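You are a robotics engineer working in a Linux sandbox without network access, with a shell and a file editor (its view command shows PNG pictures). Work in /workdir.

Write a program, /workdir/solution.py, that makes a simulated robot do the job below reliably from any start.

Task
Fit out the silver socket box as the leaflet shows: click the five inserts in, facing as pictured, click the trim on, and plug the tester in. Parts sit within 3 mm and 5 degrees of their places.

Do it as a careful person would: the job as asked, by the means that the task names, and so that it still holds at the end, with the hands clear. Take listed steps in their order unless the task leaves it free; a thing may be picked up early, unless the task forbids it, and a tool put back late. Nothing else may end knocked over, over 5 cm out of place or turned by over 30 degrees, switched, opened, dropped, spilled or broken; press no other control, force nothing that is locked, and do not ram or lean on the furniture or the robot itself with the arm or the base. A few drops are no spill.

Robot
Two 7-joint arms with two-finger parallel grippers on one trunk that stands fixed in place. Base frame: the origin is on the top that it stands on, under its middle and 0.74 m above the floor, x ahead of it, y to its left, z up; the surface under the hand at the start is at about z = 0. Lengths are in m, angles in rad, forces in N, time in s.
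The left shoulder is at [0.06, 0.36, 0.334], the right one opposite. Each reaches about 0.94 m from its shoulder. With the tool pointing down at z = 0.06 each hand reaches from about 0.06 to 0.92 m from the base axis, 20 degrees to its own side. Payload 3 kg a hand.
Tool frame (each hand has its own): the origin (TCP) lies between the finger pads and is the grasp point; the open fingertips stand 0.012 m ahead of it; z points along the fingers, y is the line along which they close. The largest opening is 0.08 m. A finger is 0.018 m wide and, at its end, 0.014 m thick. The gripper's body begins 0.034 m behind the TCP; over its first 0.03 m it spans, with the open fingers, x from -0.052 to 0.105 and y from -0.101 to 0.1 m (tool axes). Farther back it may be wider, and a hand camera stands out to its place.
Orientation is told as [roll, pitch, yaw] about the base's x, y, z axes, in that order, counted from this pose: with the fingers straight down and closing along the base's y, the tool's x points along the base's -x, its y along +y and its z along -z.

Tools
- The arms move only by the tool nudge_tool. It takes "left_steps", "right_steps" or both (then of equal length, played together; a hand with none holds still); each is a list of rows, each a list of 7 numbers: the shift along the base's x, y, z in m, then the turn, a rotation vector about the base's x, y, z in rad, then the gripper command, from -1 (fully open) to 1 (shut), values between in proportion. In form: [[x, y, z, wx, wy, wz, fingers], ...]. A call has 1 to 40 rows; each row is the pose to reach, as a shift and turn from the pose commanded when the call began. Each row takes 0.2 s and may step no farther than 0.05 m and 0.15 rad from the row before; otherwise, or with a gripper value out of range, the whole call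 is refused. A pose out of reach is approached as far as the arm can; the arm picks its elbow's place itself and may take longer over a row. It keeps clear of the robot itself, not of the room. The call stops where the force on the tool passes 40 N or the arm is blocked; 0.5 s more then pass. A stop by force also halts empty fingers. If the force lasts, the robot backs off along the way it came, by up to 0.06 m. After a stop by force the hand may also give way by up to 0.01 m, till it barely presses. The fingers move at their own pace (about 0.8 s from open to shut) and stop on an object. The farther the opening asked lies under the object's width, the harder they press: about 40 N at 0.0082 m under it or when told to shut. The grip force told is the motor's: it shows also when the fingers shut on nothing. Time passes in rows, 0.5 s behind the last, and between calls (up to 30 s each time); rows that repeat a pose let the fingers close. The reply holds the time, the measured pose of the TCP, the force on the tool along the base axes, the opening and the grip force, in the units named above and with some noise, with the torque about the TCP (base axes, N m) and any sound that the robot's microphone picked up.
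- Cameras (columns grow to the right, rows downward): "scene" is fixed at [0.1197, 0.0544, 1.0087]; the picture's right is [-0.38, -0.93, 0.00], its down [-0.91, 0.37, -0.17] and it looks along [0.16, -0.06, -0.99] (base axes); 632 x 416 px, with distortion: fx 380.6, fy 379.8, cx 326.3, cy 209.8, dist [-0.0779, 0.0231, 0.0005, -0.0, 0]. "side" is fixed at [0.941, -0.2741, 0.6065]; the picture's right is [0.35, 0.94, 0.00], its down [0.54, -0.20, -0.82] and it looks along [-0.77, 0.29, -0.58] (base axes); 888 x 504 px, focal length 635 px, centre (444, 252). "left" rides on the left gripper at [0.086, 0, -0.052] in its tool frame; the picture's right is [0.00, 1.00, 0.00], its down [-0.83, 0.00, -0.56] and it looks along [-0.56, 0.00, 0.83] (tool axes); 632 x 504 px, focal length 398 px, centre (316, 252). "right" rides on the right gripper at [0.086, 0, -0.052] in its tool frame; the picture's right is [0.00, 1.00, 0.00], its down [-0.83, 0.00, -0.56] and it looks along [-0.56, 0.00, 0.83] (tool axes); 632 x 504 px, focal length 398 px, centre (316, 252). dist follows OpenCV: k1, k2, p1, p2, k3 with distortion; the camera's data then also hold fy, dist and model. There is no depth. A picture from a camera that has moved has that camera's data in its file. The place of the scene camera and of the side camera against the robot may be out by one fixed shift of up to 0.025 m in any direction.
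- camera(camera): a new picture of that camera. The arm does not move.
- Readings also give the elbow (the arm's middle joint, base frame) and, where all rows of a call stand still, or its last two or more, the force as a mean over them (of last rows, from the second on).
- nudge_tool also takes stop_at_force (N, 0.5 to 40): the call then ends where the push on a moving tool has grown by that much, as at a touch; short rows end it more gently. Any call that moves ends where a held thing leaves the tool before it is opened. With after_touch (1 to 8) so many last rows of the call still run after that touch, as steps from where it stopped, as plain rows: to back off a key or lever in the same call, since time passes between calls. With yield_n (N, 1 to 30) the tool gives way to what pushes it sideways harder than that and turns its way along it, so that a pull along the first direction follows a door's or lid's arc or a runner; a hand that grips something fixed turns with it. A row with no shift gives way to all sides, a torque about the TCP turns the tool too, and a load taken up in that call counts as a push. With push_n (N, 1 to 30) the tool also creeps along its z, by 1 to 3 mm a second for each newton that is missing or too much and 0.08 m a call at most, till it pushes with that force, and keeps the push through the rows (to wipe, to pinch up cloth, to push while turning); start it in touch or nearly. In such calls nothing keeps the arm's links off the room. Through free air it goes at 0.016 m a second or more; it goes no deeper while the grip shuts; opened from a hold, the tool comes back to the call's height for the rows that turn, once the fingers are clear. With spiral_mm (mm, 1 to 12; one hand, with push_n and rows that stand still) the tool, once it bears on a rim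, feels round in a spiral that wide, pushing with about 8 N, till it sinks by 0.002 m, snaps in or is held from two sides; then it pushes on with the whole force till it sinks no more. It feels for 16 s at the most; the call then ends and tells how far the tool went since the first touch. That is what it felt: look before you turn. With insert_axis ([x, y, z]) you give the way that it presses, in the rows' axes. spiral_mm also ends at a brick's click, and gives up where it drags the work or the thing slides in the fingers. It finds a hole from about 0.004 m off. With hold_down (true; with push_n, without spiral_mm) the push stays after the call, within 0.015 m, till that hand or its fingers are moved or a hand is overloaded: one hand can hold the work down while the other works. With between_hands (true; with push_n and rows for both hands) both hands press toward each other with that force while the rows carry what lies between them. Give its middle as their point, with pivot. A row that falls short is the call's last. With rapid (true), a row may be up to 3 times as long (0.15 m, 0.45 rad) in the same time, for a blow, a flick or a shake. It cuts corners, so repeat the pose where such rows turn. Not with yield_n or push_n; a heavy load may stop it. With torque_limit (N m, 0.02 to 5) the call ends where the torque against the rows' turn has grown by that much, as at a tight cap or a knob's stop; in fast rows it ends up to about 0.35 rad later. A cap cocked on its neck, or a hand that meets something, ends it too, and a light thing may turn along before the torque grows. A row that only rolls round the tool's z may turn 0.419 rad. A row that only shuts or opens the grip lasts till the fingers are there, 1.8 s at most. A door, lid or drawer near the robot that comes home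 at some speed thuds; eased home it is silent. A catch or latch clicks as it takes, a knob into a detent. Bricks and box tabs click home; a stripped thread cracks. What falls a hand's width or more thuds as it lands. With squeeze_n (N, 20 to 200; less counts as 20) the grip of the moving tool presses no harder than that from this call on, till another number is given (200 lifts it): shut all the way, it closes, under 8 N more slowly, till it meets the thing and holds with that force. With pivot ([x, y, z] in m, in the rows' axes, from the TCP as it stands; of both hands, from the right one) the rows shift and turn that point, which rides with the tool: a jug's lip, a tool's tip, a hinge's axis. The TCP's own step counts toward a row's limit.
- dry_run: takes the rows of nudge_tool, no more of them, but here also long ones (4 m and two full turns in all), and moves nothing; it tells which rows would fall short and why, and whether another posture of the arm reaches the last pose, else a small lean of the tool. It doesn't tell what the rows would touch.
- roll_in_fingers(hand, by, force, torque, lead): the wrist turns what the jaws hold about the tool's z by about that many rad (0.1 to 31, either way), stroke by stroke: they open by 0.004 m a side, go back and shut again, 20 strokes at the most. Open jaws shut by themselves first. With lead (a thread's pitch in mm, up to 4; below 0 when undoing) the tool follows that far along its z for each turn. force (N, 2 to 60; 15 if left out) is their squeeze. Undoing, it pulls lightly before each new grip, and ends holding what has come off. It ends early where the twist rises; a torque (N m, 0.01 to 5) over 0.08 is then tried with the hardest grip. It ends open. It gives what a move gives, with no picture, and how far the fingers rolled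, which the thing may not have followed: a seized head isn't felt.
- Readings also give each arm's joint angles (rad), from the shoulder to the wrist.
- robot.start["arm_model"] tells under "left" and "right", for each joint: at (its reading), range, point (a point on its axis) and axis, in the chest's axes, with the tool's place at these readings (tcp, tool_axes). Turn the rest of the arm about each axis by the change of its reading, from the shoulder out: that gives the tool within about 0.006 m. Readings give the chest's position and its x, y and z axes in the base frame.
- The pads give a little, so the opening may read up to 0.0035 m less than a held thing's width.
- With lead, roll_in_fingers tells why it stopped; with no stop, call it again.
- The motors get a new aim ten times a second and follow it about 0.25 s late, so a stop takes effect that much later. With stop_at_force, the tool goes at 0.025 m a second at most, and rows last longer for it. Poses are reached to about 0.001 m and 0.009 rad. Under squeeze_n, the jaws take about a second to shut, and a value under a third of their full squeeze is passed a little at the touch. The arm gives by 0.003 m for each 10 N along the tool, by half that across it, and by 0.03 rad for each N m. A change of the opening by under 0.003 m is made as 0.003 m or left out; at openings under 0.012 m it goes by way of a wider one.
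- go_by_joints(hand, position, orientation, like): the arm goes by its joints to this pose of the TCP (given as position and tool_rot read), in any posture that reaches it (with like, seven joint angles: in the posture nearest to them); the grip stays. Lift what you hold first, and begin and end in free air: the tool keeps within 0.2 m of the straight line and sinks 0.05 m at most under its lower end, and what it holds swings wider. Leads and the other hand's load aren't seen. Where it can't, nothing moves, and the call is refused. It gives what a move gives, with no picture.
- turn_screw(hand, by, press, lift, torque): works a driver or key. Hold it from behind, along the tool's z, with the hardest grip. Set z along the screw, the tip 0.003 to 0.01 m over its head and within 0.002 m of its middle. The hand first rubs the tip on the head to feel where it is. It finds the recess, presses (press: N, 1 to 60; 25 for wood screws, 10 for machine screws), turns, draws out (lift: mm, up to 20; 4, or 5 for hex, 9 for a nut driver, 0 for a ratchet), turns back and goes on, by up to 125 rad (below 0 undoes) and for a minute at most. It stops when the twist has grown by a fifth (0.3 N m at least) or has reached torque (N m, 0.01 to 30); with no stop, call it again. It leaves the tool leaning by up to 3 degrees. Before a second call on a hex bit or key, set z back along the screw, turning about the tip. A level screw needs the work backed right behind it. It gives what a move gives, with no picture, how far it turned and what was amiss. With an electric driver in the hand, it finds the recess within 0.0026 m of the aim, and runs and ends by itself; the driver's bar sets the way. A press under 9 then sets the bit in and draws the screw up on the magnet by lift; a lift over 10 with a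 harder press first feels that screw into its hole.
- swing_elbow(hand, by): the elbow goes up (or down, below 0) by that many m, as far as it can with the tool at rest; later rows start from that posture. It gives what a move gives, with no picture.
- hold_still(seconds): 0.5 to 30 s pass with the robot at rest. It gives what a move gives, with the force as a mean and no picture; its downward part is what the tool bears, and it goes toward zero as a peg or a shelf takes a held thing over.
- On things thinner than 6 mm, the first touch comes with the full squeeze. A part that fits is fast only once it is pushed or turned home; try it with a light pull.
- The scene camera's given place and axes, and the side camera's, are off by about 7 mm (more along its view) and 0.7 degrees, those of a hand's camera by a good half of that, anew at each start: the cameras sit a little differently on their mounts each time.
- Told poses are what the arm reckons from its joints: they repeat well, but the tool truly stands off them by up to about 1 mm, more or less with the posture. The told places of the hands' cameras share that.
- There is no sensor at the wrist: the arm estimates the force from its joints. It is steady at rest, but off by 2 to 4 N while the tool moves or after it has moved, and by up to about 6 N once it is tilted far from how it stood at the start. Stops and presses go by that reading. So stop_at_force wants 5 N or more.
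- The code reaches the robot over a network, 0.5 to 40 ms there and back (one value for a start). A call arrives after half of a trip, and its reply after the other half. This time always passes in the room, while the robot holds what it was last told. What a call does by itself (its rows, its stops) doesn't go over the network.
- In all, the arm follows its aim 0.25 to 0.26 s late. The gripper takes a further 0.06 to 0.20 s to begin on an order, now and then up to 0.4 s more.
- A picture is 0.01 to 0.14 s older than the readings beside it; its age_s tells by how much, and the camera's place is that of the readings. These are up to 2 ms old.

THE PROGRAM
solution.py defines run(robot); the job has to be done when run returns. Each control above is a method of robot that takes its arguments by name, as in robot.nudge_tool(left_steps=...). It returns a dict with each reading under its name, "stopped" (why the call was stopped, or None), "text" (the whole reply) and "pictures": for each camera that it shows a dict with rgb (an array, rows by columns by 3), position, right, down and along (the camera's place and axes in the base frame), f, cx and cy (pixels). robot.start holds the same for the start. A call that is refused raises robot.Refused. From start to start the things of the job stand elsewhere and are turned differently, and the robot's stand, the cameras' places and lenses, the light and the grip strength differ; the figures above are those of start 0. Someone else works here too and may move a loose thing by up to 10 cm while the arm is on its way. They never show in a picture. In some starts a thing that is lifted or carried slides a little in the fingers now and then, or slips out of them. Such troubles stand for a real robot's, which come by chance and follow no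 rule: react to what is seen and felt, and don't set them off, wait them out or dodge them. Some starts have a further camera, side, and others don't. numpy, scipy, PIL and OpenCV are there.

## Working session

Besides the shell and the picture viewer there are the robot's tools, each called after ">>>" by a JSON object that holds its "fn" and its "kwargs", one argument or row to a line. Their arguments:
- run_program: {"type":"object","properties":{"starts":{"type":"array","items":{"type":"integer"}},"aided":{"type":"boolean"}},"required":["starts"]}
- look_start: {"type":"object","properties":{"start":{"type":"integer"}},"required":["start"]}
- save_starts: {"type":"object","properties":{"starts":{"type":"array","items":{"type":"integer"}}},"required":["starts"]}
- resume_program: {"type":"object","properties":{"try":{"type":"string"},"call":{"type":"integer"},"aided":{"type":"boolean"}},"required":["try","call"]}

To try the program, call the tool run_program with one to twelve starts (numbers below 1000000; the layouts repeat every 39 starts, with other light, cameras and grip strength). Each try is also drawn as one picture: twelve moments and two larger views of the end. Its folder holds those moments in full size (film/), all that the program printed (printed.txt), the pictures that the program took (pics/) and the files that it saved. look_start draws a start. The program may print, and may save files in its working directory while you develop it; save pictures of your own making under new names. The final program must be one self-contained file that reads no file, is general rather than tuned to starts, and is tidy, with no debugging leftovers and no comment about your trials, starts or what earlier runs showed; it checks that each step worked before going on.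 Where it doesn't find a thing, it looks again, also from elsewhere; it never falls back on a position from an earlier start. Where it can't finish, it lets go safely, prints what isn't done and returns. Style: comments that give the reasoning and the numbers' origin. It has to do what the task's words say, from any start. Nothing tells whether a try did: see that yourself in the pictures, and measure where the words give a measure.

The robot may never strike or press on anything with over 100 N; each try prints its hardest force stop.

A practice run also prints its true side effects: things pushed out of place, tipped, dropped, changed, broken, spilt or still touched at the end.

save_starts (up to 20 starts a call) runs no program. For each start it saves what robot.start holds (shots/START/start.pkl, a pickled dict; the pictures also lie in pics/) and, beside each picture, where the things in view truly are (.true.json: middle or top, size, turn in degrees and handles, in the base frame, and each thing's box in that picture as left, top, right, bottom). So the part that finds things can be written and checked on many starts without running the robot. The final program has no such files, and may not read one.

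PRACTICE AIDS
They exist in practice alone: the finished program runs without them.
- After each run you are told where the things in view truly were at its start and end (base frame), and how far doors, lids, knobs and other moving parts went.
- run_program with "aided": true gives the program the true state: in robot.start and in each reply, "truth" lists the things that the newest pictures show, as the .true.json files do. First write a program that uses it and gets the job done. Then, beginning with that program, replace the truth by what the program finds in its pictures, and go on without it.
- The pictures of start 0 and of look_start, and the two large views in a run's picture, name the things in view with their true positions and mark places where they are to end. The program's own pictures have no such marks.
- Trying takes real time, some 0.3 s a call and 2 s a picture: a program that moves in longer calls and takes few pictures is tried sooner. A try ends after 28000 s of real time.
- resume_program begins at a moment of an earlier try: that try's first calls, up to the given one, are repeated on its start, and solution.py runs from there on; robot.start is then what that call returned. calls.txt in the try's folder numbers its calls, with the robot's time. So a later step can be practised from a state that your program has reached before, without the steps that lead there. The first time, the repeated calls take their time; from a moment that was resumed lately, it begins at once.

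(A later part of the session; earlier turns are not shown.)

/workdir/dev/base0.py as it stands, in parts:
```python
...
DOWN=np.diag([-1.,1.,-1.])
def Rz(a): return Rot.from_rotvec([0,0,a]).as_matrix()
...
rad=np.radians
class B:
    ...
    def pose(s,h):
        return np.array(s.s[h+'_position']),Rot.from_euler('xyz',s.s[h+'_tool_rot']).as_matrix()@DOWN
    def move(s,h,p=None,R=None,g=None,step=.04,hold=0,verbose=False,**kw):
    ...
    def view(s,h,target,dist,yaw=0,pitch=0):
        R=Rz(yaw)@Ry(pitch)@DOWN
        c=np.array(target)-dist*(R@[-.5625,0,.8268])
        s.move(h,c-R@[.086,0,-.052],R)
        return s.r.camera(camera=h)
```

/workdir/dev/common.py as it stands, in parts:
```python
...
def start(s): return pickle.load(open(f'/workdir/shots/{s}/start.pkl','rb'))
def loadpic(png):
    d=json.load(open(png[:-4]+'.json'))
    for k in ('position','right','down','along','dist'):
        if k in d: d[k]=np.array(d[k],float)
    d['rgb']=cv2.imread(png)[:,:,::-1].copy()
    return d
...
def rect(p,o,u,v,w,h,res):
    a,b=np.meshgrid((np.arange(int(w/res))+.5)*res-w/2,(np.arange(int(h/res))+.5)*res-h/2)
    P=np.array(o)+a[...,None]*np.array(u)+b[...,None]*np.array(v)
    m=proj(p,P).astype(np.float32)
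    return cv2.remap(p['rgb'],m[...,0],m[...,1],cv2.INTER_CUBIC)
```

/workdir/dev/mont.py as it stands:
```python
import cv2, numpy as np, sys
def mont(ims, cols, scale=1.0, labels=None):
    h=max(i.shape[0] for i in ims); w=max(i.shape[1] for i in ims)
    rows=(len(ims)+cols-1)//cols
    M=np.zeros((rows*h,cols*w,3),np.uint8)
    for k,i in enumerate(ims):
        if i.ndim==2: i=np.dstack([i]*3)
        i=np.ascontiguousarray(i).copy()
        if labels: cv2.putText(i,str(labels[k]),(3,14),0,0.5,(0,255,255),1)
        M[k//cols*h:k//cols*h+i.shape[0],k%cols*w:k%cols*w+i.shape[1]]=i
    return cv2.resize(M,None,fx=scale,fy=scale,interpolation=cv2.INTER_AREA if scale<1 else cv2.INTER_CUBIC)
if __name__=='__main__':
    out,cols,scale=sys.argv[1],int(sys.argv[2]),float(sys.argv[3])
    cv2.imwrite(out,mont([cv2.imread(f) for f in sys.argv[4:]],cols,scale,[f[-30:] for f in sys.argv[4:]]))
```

View /workdir/v/a.png

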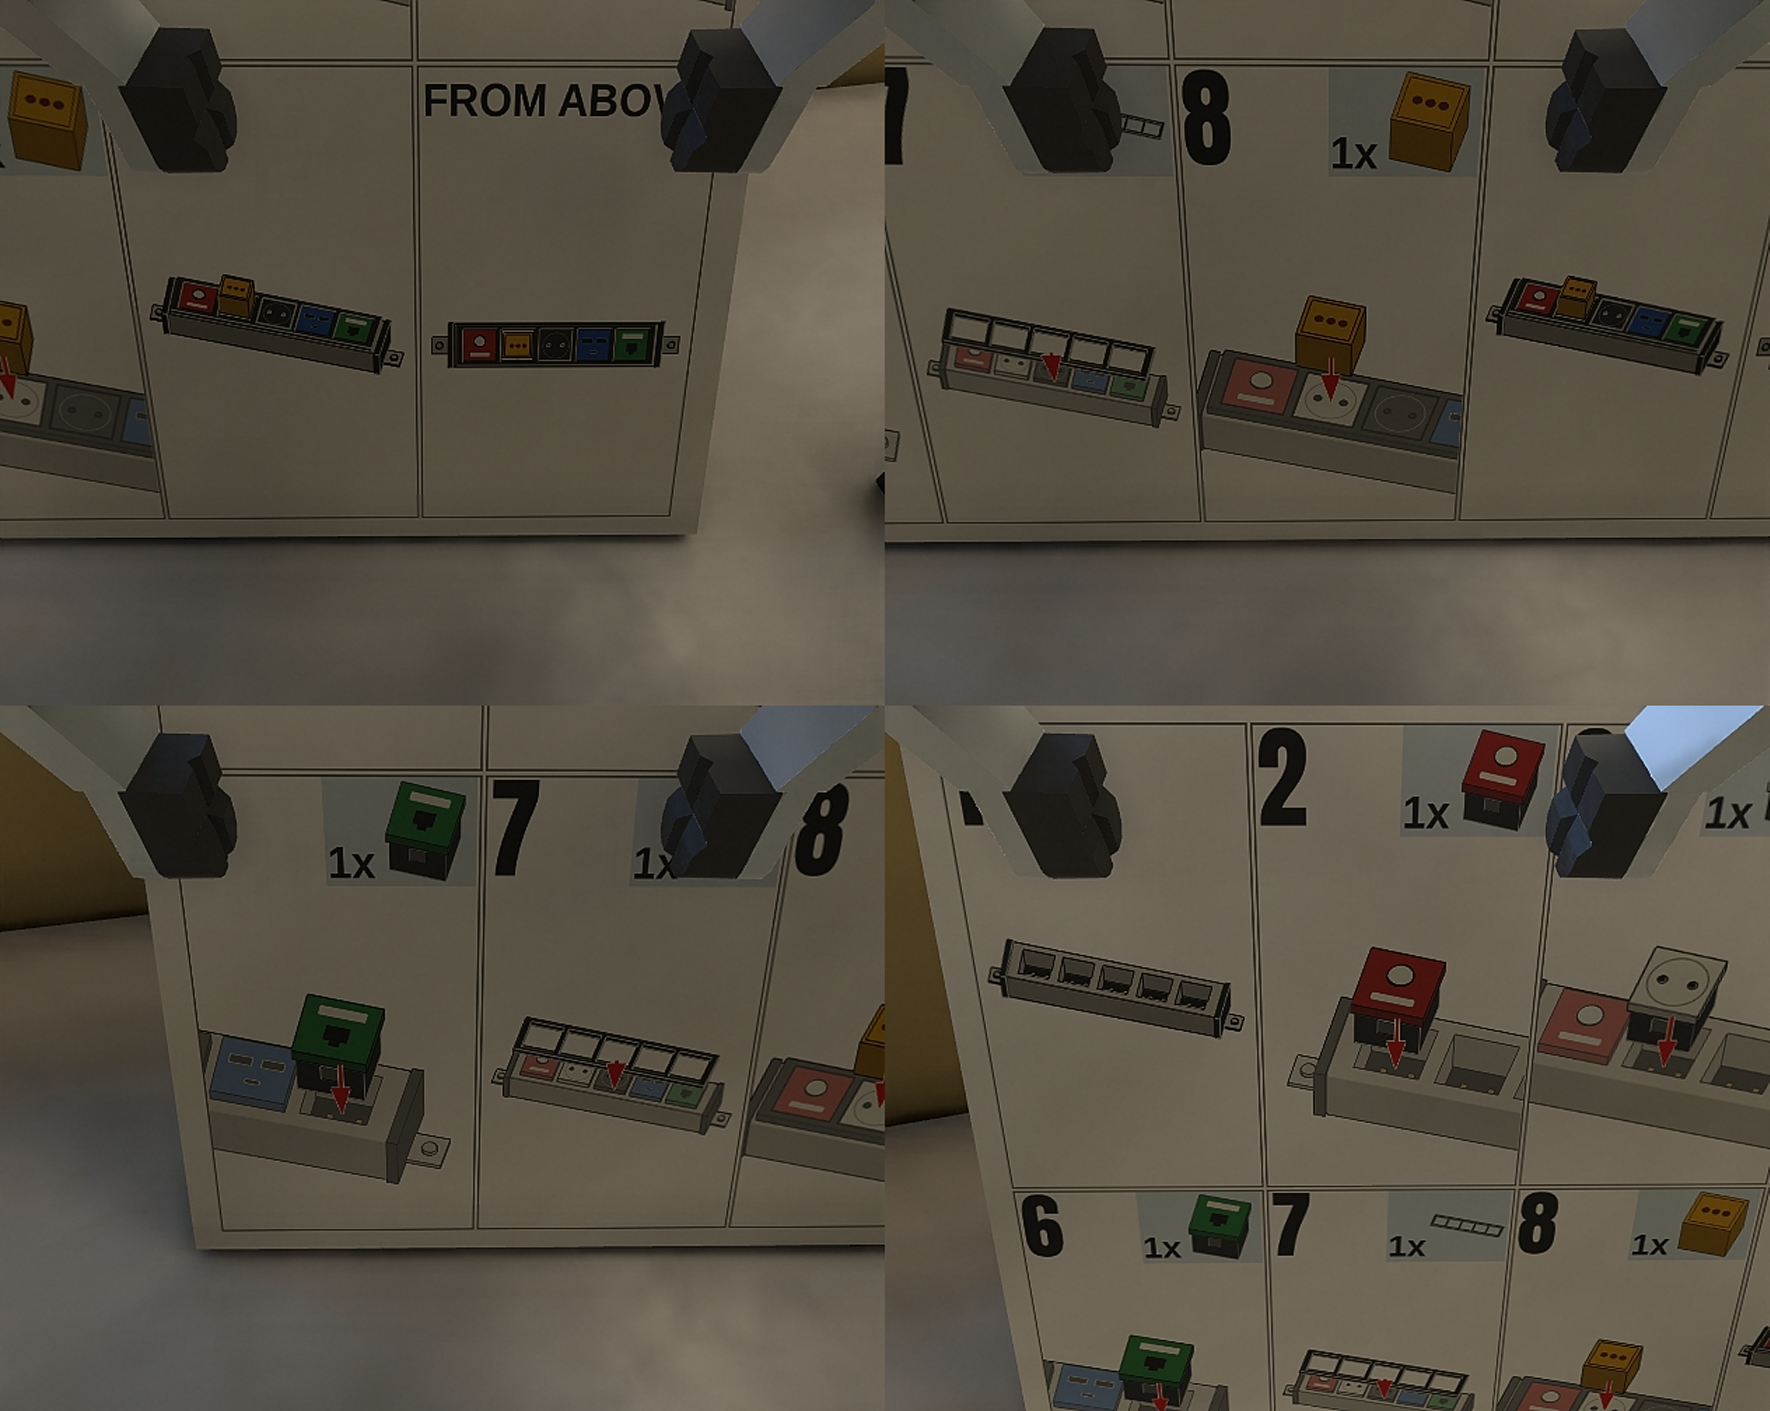

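View /workdir/v/b.png

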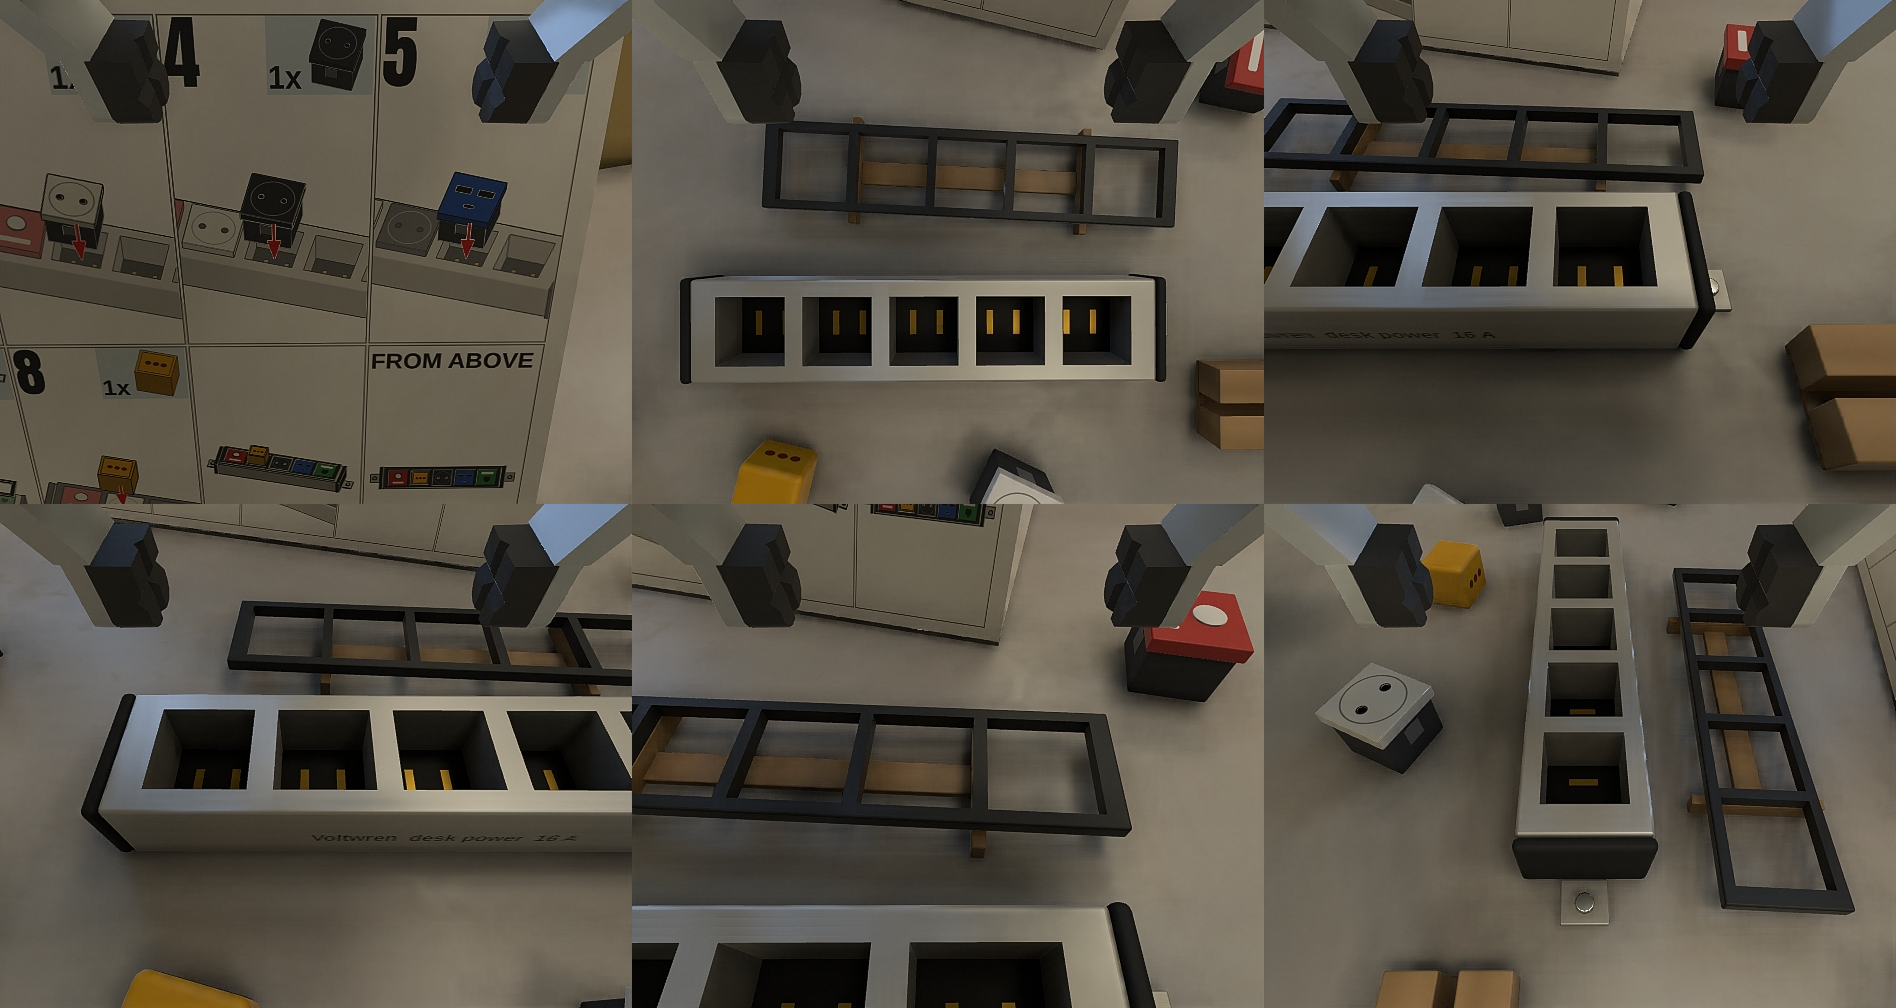

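View /workdir/v/c.png

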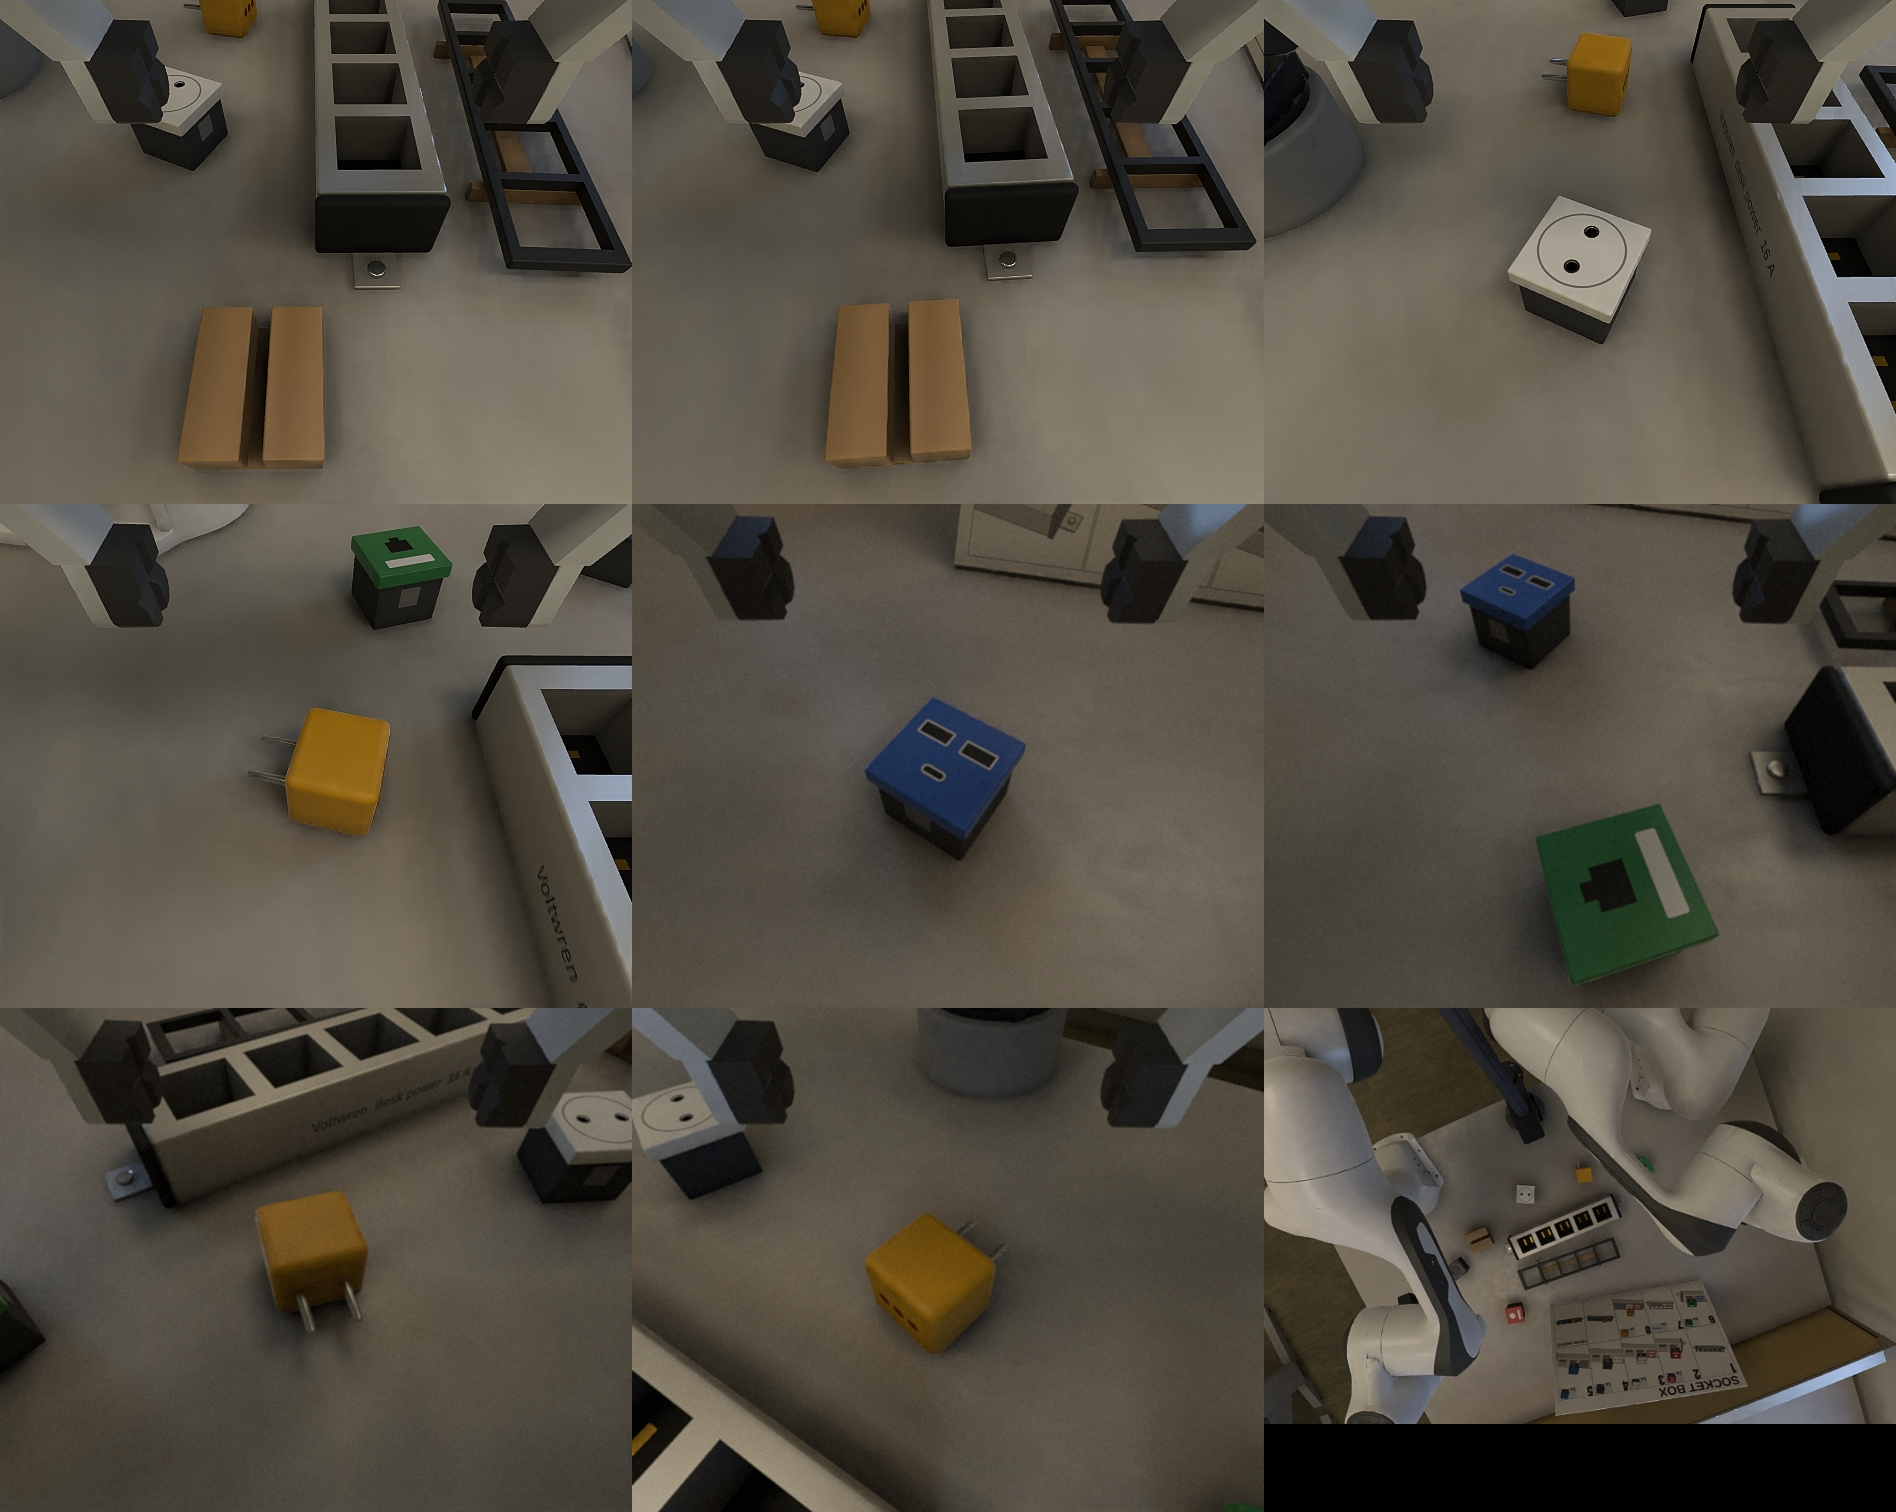

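```bash
cd /workdir
cp dev/base0.py solution.py; cat >> solution.py <<'E'
def fk(m,q):
    R=np.eye(3);t=np.zeros(3)
    for a,p,d in zip(m['axis'],m['point'],np.array(q)-m['at']):
        a=np.array(a)/np.linalg.norm(a);Q=Rot.from_rotvec(a*d).as_matrix()
        t=t+R@(np.array(p)-Q@p);R=R@Q
    return R@m['tcp']+t+[0,0,.334],R@np.array(m['tool_axes']).T
def run(robot):
    b=B(robot);M=robot.start['arm_model']
    def gj(h,q):
        p,R=fk(M[h],q)
        try:
            b.s=robot.go_by_joints(hand=h,position=p.tolist(),orientation=Rot.from_matrix(R@DOWN).as_euler('xyz').tolist(),like=list(q))
            print('GJ',h,b.s['t'],q,b.s[h+'_joint angles'],np.round(p,4),b.s[h+'_position'],b.s['stopped'],b.s['text'][:b.s['text'].find('t:')],[k for k in b.s if k not in robot.start])
            b.cmd[h]=b.pose(h)
        except robot.Refused as e: print('REF',q,np.round(p,3),e)
    def dry(h,ps):
        p0,R0=b.cmd[h]
        rows=[[*(np.array(p)-p0),*Rot.from_matrix(R@R0.T).as_rotvec(),-1] for p,R in ps]
        try:
            o=robot.dry_run(**{h+'_steps':[[float(v) for v in r] for r in rows]}); print('DRY',np.round(ps[-1][0],3),{k:v for k,v in o.items() if k not in('truth','text')})
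        except robot.Refused as e: print('REF',e)
    b.move('left',[.4,.36,.4])
    gj('left',[0,-.6,0,2.3,0,1.44,0]);gj('right',[0,-.6,0,2.3,0,1.44,0])
    robot.camera(camera='scene');robot.camera(camera='side')
    gj('left',[0.25,0.1,0,1.5,0,2.1,0]);gj('right',[0.25,0.1,0,1.5,0,2.1,0])
    robot.camera(camera='scene');robot.camera(camera='left');robot.camera(camera='right')
    gj('left',[0,-.6,0,2.3,0,1.44,0]);gj('right',[0,-.6,0,2.3,0,1.44,0])
    for yaw in (0,90,180):
      for x in (.16,.12,.1):
        R=Rz(rad(yaw*.999))@DOWN
        dry('right',[([.3,0,.2],R),([x,0,.15],R),([x,0,.035],R)])
    R=Rz(rad(179))@DOWN
    dry('right',[([.3,0,.2],R),([.15,-.1,.1],R),([.044,-.188,.1],R),([.044,-.188,.035],R)])
    R=Rz(rad(-179))@DOWN
    dry('left',[([.3,0,.2],R),([.15,-.15,.1],R),([.044,-.188,.1],R),([.044,-.188,.035],R)])
    b.move('right',[.33,-.1,.25],Rz(rad(90))@DOWN)
    b.view('right',[0,0,.1],.35,rad(180),rad(-15))
    b.view('right',[0,0,.25],.35,rad(180),rad(-30))
    b.view('right',[0,0,.15],.3,rad(130),rad(-15))
    b.move('right',[.33,-.1,.25],Rz(rad(90))@DOWN)
    b.view('right',[0.12,0,.1],.25,rad(90),rad(0))
    b.move('right',[.33,-.1,.25],Rz(rad(90))@DOWN)
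    gj('right',[0,-.6,0,2.3,0,1.44,0])
    gj('right',[0.02,-.6,0,2.3,0,1.44,0])
    gj('right',[-.5,-.8,0.5,2.3,0.4,1.44,0])
    gj('right',[0,-.6,0,2.3,0,1.44,-3.5])
    gj('right',[0,-.6,0,2.3,0,1.44,2])
    gj('left',[0,-.6,0,2.3,0,1.44,1.57]);robot.camera(camera='left')
    gj('left',[0,-.6,0,2.3,0,1.44,-1.57]);robot.camera(camera='left')
E
```

```text
(no output)
```

>>> {"fn": "run_program", "kwargs": {
  "starts": [10]
}}

```text
start 10: the program ran to its end; ended at 56 s after 43 calls; force stops 0; side effects: none; picture: runs/004_start10/film.png
truly, at the start (base frame, m): red breaker insert middle [0.419, -0.475, 0.019], turned 47.0 degrees; white socket insert middle [0.161, 0.052, 0.019], turned 106.0 degrees; black socket insert middle [0.177, -0.199, 0.019], turned -68.0 degrees; blue charger insert middle [0.461, 0.201, 0.019], turned 131.0 degrees; green network insert middle [0.207, 0.241, 0.019], turned 15.0 degrees; black trim frame middle [0.422, -0.014, 0.016], turned -104.0 degrees; yellow socket tester middle [0.356, -0.352, 0.018], turned -161.0 degrees; socket box leaflet middle [0.64, -0.178, 0.133], turned -95.0 degrees; trim rest middle [0.422, -0.014, 0.006], turned -104.0 degrees; tester stand middle [0.245, -0.345, 0.013], turned -90.0 degrees
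truly, at the end (base frame, m): red breaker insert middle [0.419, -0.475, 0.019], turned 47.0 degrees; white socket insert middle [0.161, 0.052, 0.019], turned 106.0 degrees; black socket insert middle [0.177, -0.199, 0.019], turned -68.0 degrees; blue charger insert middle [0.461, 0.201, 0.019], turned 131.0 degrees; green network insert middle [0.207, 0.241, 0.019], turned 15.0 degrees; black trim frame middle [0.422, -0.014, 0.016], turned -104.0 degrees; yellow socket tester middle [0.356, -0.352, 0.018], turned -161.0 degrees
0.1   0.25] err [-0.9  0.   0.1] [-0.002  -0.005  -0.0018] F [0.1, -0.3, 0.6] M [-0.07, 0.11, -0.02] gap 0.0801 0.0 None q [0.609, -0.422, 0.168, 2.731, 0.087, 0.827, -0.866] []
right t 21.3 to [ 0.1685 -0.      0.3006] err [-0.7 -0.1  0.3] [-0.0048 -0.0058  0.0049] F [0.4, 1.4, 0.2] M [-0.26, 0.18, 0.02] gap 0.0801 0.1 None q [1.143, -0.431, 0.033, 2.585, 0.278, 1.11, -2.11] []
right t 22.4 to [ 0.2147 -0.      0.4001] err [-0.3  0.2  0.4] [-0.     -0.0016 -0.0016] F [-0.4, -0.6, -0.3] M [-0.11, 0.13, -0.06] gap 0.0801 0.1 None q [1.108, -0.353, -0.138, 2.265, 0.382, 1.532, -2.229] []
right t 24.4 to [ 0.084  -0.1001  0.3179] err [-0.5 -0.6 -0. ] [ 0.0011 -0.0041 -0.005 ] F [-0.4, 0.4, -1.2] M [-0.16, 0.07, 0.18] gap 0.0801 0.1 None q [1.035, -1.175, 0.298, 2.988, 0.538, 1.23, -1.258] []
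right t 26.3 to [ 0.33 -0.1   0.25] err [-0.5 -0.2 -0.2] [-0.004   0.005  -0.0038] F [-0.6, -1.3, 0.8] M [-0.01, 0.06, -0.01] gap 0.0801 0.1 None q [0.41, -0.44, 0.37, 2.723, 0.208, 0.846, -0.958] []
right t 28.0 to [ 0.12   -0.0546  0.2547] err [-0.4 -0.9  0.4] [-0.005  -0.004  -0.0048] F [1.2, -0.5, 0.1] M [0.0, 0.18, -0.01] gap 0.0801 0.1 None q [0.799, -0.789, 0.627, 2.875, 0.506, 1.016, -0.579] []
right t 29.9 to [ 0.33 -0.1   0.25] err [ 0.  -0.4  0.4] [-0.004   0.003  -0.0058] F [-1.2, -1.0, 0.5] M [-0.07, -0.01, -0.08] gap 0.0801 0.0 None q [0.426, -0.438, 0.353, 2.723, 0.195, 0.846, -0.949] []
GJ right 31.9 [0, -0.6, 0, 2.3, 0, 1.44, 0] [0.0, -0.599, -0.002, 2.299, 0.005, 1.44, 0.0] [ 0.4294 -0.36    0.4669] [0.4296, -0.3604, 0.4671] None  []
GJ right 32.7 [0.02, -0.6, 0, 2.3, 0, 1.44, 0] [0.009, -0.599, 0.007, 2.299, 0.007, 1.442, -0.002] [ 0.4293 -0.3526  0.4669] [0.4293, -0.3525, 0.467] None  []
GJ right 34.2 [-0.5, -0.8, 0.5, 2.3, 0.4, 1.44, 0] [-0.501, -0.799, 0.501, 2.299, 0.4, 1.442, 0.0] [ 0.4237 -0.2701  0.4927] [0.4233, -0.2696, 0.4926] None  []
GJ right 39.7 [0, -0.6, 0, 2.3, 0, 1.44, -3.5] [0.003, -0.599, 0.0, 2.299, -0.003, 1.443, -3.494] [ 0.4294 -0.36    0.4669] [0.4292, -0.359, 0.467] None  []
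GJ right 47.8 [0, -0.6, 0, 2.3, 0, 1.44, 2] [-0.023, -0.6, 0.019, 2.3, 0.005, 1.438, 1.993] [ 0.4294 -0.36    0.4669] [0.4298, -0.3599, 0.4667] None  []
GJ left 50.6 [0, -0.6, 0, 2.3, 0, 1.44, 1.57] [-0.014, -0.599, 0.01, 2.3, 0.005, 1.44, 1.567] [0.4294 0.36   0.4669] [0.4293, 0.3606, 0.4666] None  []
GJ left 55.5 [0, -0.6, 0, 2.3, 0, 1.44, -1.57] [0.021, -0.599, -0.017, 2.299, -0.007, 1.442, -1.562] [0.4294 0.3599 0.4669] [0.4292, 0.3604, 0.4671] None  []
```

```bash
cd /workdir && head -18 runs/004_start10/printed.txt | cut -c1-600; ls runs/004_start10/pics/*.png | xargs -n1 basename | tr '\n' ' '; python3 dev/mont.py v/a.png 3 0.8 $(ls runs/004_start10/pics/*.png | grep -v 000_ | grep -v side)
```

```text
left t 3.7 to [0.4  0.36 0.4 ] err [ 1.  -0.7  0.5] [0.    0.    0.001] F [0.3, -0.2, -1.5] M [0.01, -0.13, 0.11] gap 0.0801 0.0 None q [0.253, -0.712, -0.202, 2.531, -0.136, 1.314, 0.133] []
GJ left 5.6 [0, -0.6, 0, 2.3, 0, 1.44, 0] [0.003, -0.6, -0.003, 2.3, 0.0, 1.442, -0.002] [0.4294 0.36   0.4669] [0.429, 0.3599, 0.4668] None  []
GJ right 7.0 [0, -0.6, 0, 2.3, 0, 1.44, 0] [-0.003, -0.6, 0.003, 2.3, 0.0, 1.438, 0.0] [ 0.4294 -0.36    0.4669] [0.4298, -0.3597, 0.4667] None  []
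GJ left 9.0 [0.25, 0.1, 0, 1.5, 0, 2.1, 0] [0.201, 0.099, 0.054, 1.503, -0.003, 2.1, 0.007] [0.5104 0.245  0.4893] [0.51, 0.2446, 0.4888] None  []
GJ right 11.1 [0.25, 0.1, 0, 1.5, 0, 2.1, 0] [0.18, 0.099, 0.073, 1.501, 0.0, 2.1, 0.005] [ 0.5104 -0.245   0.4893] [0.5102, -0.2446, 0.4896] None  []
GJ left 13.1 [0, -0.6, 0, 2.3, 0, 1.44, 0] [0.002, -0.602, -0.003, 2.302, 0.002, 1.436, 0.0] [0.4294 0.36   0.4669] [0.429, 0.3603, 0.4671] None  []
GJ right 15.2 [0, -0.6, 0, 2.3, 0, 1.44, 0] [0.003, -0.599, -0.003, 2.3, -0.002, 1.438, 0.0] [ 0.4294 -0.36    0.4669] [0.4299, -0.3599, 0.4667] None  []
DRY [0.16  0.    0.035] {'stopped': None, 'every row is in reach': '', 'pictures': {}}
DRY [0.12  0.    0.035] {'stopped': None, 'right hand would fall short': "row 3 (row 3: the arm would meet the robot's body; short by 0.036 m and 0.0 rad; no clear posture reaches the last pose from here; it does with the tool turned by [-0.192, 0.192, 0.0] rad about the base axes)", 'pictures': {}}
DRY [0.1   0.    0.035] {'stopped': None, 'right hand would fall short': "row 2, 3 (row 2: the arm would meet the robot's body; short by 0.01 m and 0.0 rad; no clear posture reaches the last pose from here; it does with the tool turned by [-0.367, 0.367, 0.0] rad about the base axes)", 'pictures': {}}
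DRY [0.16  0.    0.035] {'stopped': None, 'every row is in reach': '', 'pictures': {}}
DRY [0.12  0.    0.035] {'stopped': None, 'right hand would fall short': "row 3 (row 3: the arm would meet the robot's body; short by 0.029 m and 0.0 rad; no clear posture reaches the last pose from here; it does with the tool turned by [0.0, 0.262, 0.0] rad about the base axes)", 'pictures': {}}
DRY [0.1   0.    0.035] {'stopped': None, 'right hand would fall short': "row 3 (row 3: the arm would meet the robot's body; short by 0.114 m and 0.0 rad; no clear posture reaches the last pose from here)", 'pictures': {}}
DRY [0.16  0.    0.035] {'stopped': None, 'every row is in reach': '', 'pictures': {}}
DRY [0.12  0.    0.035] {'stopped': None, 'every row is in reach': '', 'pictures': {}}
DRY [0.1   0.    0.035] {'stopped': None, 'every row is in reach': '', 'pictures': {}}
DRY [ 0.044 -0.188  0.035] {'stopped': None, 'right hand would fall short': 'row 3, 4 (row 3: joint 4 at its end (1 is at the shoulder); short by 0.119 m and 0.0 rad; no clear posture reaches the last pose from here; it does with the tool turned by [-0.524, 0.017, 0.0] rad about the base axes)', 'pictures': {}}
DRY [ 0.044 -0.188  0.035] {'stopped': None, 'left hand would fall short': "row 3, 4 (row 3: the arm would meet the robot's body; short by 0.074 m and 0.0 rad; no clear posture reaches the last pose from here; it does with the tool turned by [-0.524, -0.017, 0.0] rad about the base axes)", 'pictures': {}}
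000_left.png 000_right.png 000_scene.png 000_side.png 005_scene.png 006_side.png 009_scene.png 010_left.png 011_right.png 028_right.png 030_right.png 033_right.png 036_right.png 047_left.png 050_left.png 
```

View /workdir/v/a.png

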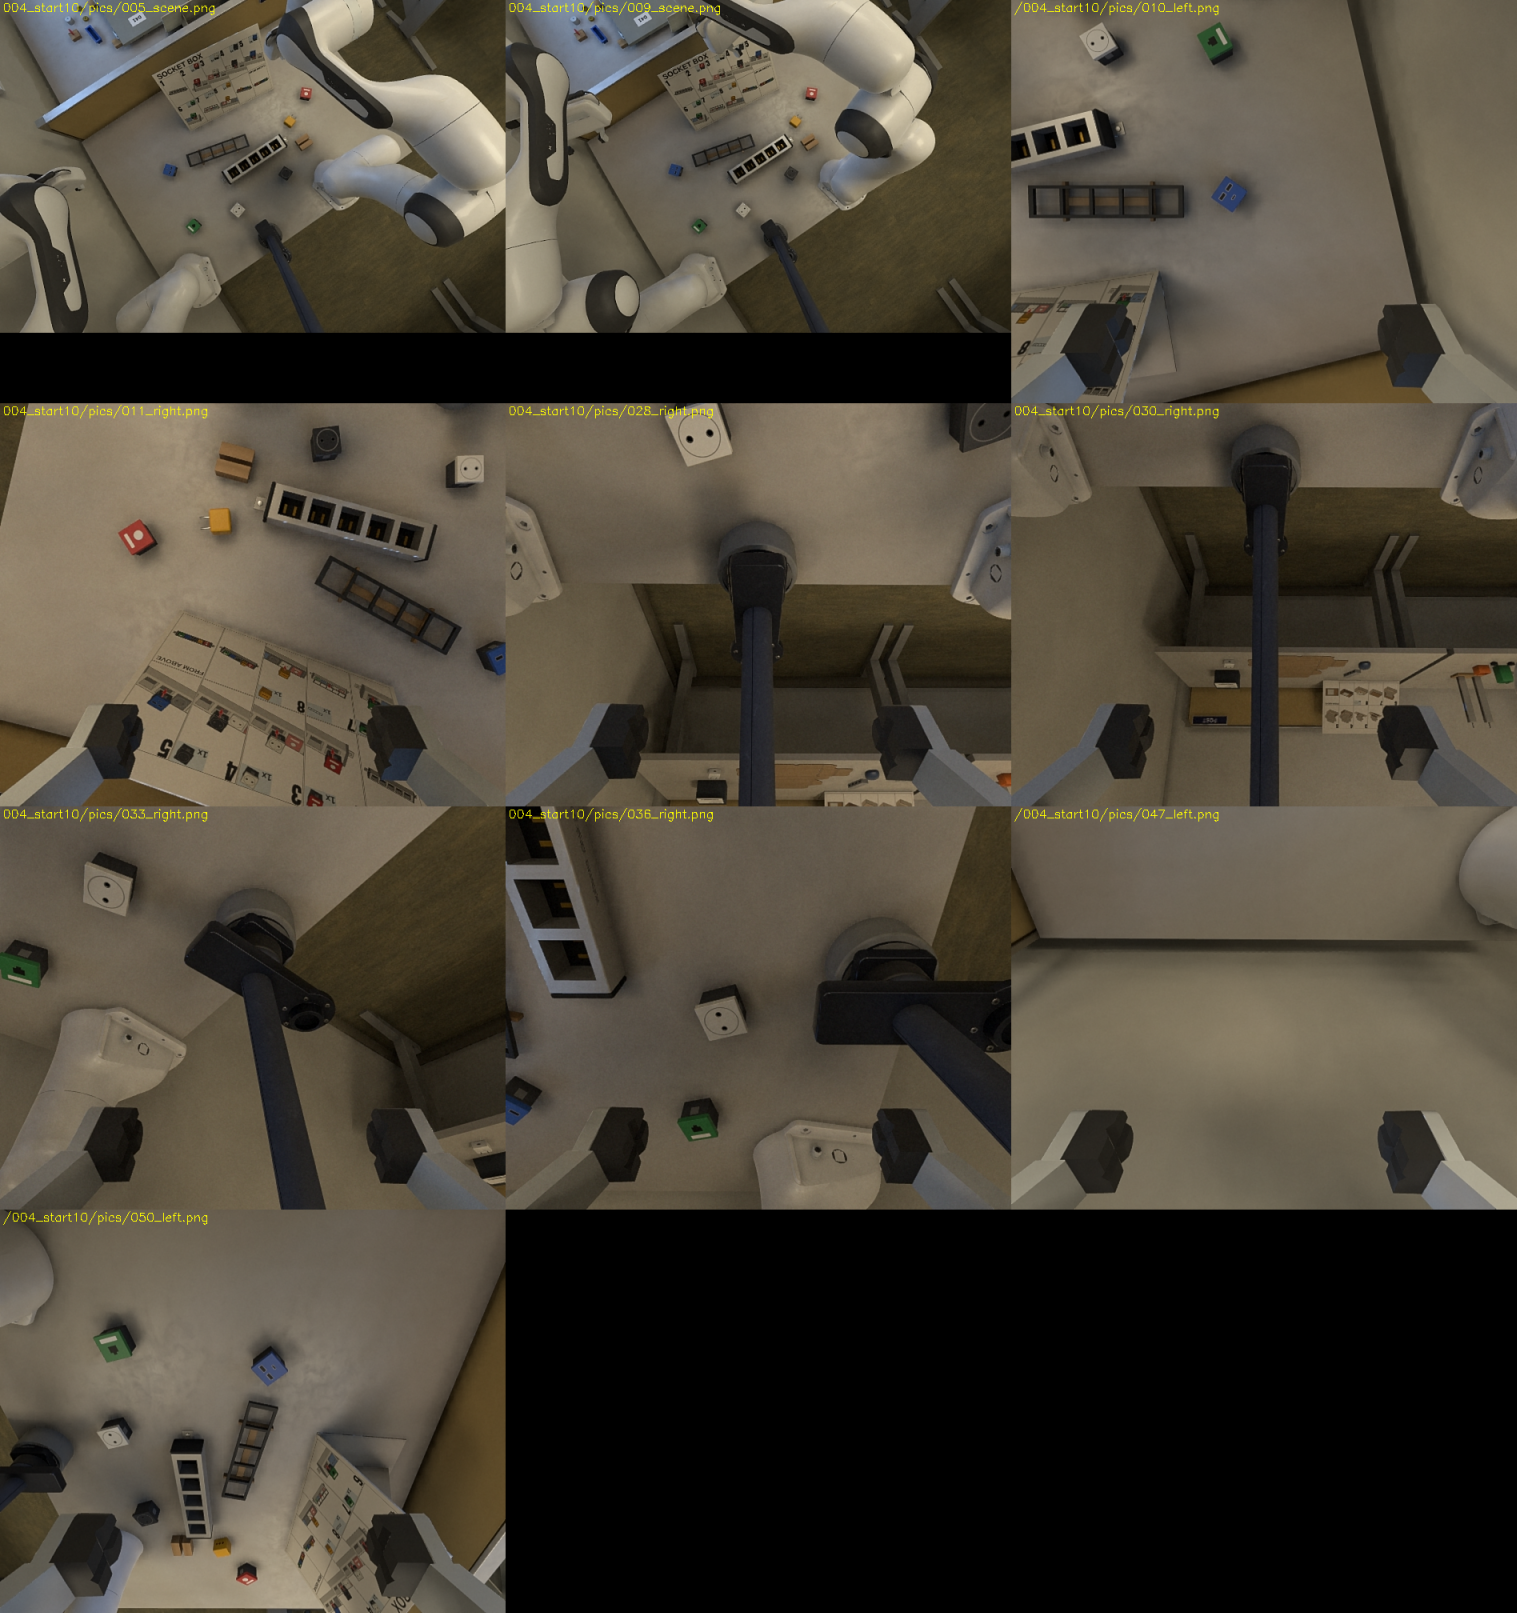

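```bash
cd /workdir/dev && cat >> common.py <<'E'
def ray(p,uv):
    if 'dist' in p:
        K=np.array([[p['f'],0,p['cx']],[0,p['fy'],p['cy']],[0,0,1]])
        x,y=cv2.undistortPoints(np.array([[uv]],float),K,p['dist'])[0,0]
    else: x,y=(uv[0]-p['cx'])/p['f'],(uv[1]-p['cy'])/p['f']
    d=p['along']+x*p['right']+y*p['down']; return d/np.linalg.norm(d)
def onz(p,uv,z):
    d=ray(p,uv); return p['position']+d*(z-p['position'][2])/d[2]
def tri(obs):
    A=np.zeros((3,3));b=np.zeros(3)
    for p,uv in obs:
        d=ray(p,uv);M=np.eye(3)-np.outer(d,d);A+=M;b+=M@p['position']
    return np.linalg.solve(A,b)
np.set_printoptions(precision=4,suppress=True,linewidth=200)
E
python3 - <<'E'
from common import *
P={n:loadpic(f'../runs/004_start10/pics/{n}.png') for n in ['028_right','030_right','033_right','036_right','010_left','047_left','011_right']}
def u(x,y,c,r): return ((x-c*505.6)/.8,(y-r*403.2)/.8)
print('plate corner',tri([(P['028_right'],u(785,555,1,1)),(P['033_right'],u(211,921,0,2)),(P['036_right'],u(820,981,1,2))]))
print('plate corner',tri([(P['028_right'],u(730,555,1,1)),(P['033_right'],u(184,961,0,2)),(P['036_right'],u(815,1043,1,2))]))
print('pole foot',tri([(P['028_right'],u(757,622,1,1)),(P['033_right'],u(260,988,0,2)),(P['036_right'],u(915,1022,1,2))]))
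print('wall',onz(P['047_left'],u(1250,940,2,2),0),onz(P['010_left'],u(1350,2,2,0),0),'partition',onz(P['010_left'],u(1380,352,2,0),0),'right edge',onz(P['011_right'],u(25,405,0,1),0),'back',onz(P['028_right'],u(850,584,1,1),0))
print('base',onz(P['028_right'],u(757,521,1,1),0),onz(P['036_right'],u(875,918,1,2),0))
print('armbase',onz(P['028_right'],u(562,592,1,1),0.01),onz(P['028_right'],u(525,505,1,1),0.01))
ims=[]
for s in range(28):
    p=start(s)['pictures']['scene']
    o=rect(p,[.3,0,.04],[0,-1,0],[-1,0,0],1.5,.8,.004)[:,:,::-1].copy()
    cv2.line(o,(0,100),(20,100),(0,255,255));cv2.line(o,(187,0),(187,20),(0,255,255));cv2.circle(o,(187,100),2,(0,255,255))
    ims.append(o)
cv2.imwrite('../v/a.png',mont(ims,5,1,list(range(28))))
E
```

```text
plate corner [ 0.073  -0.025   0.1018]
plate corner [0.0721 0.0271 0.1062]
pole foot [-0.001  -0.0004  0.1197]
wall [0.4526 0.4857 0.    ] [0.1808 0.488  0.    ] partition [0.8112 0.394  0.    ] right edge [ 0.2451 -0.7259  0.    ] back [-0.067  -0.1355  0.    ]
base [0.0407 0.0008 0.    ] [ 0.0071 -0.0393  0.    ]
armbase [-0.0733  0.2839  0.01  ] [0.0681 0.2601 0.01  ]
```

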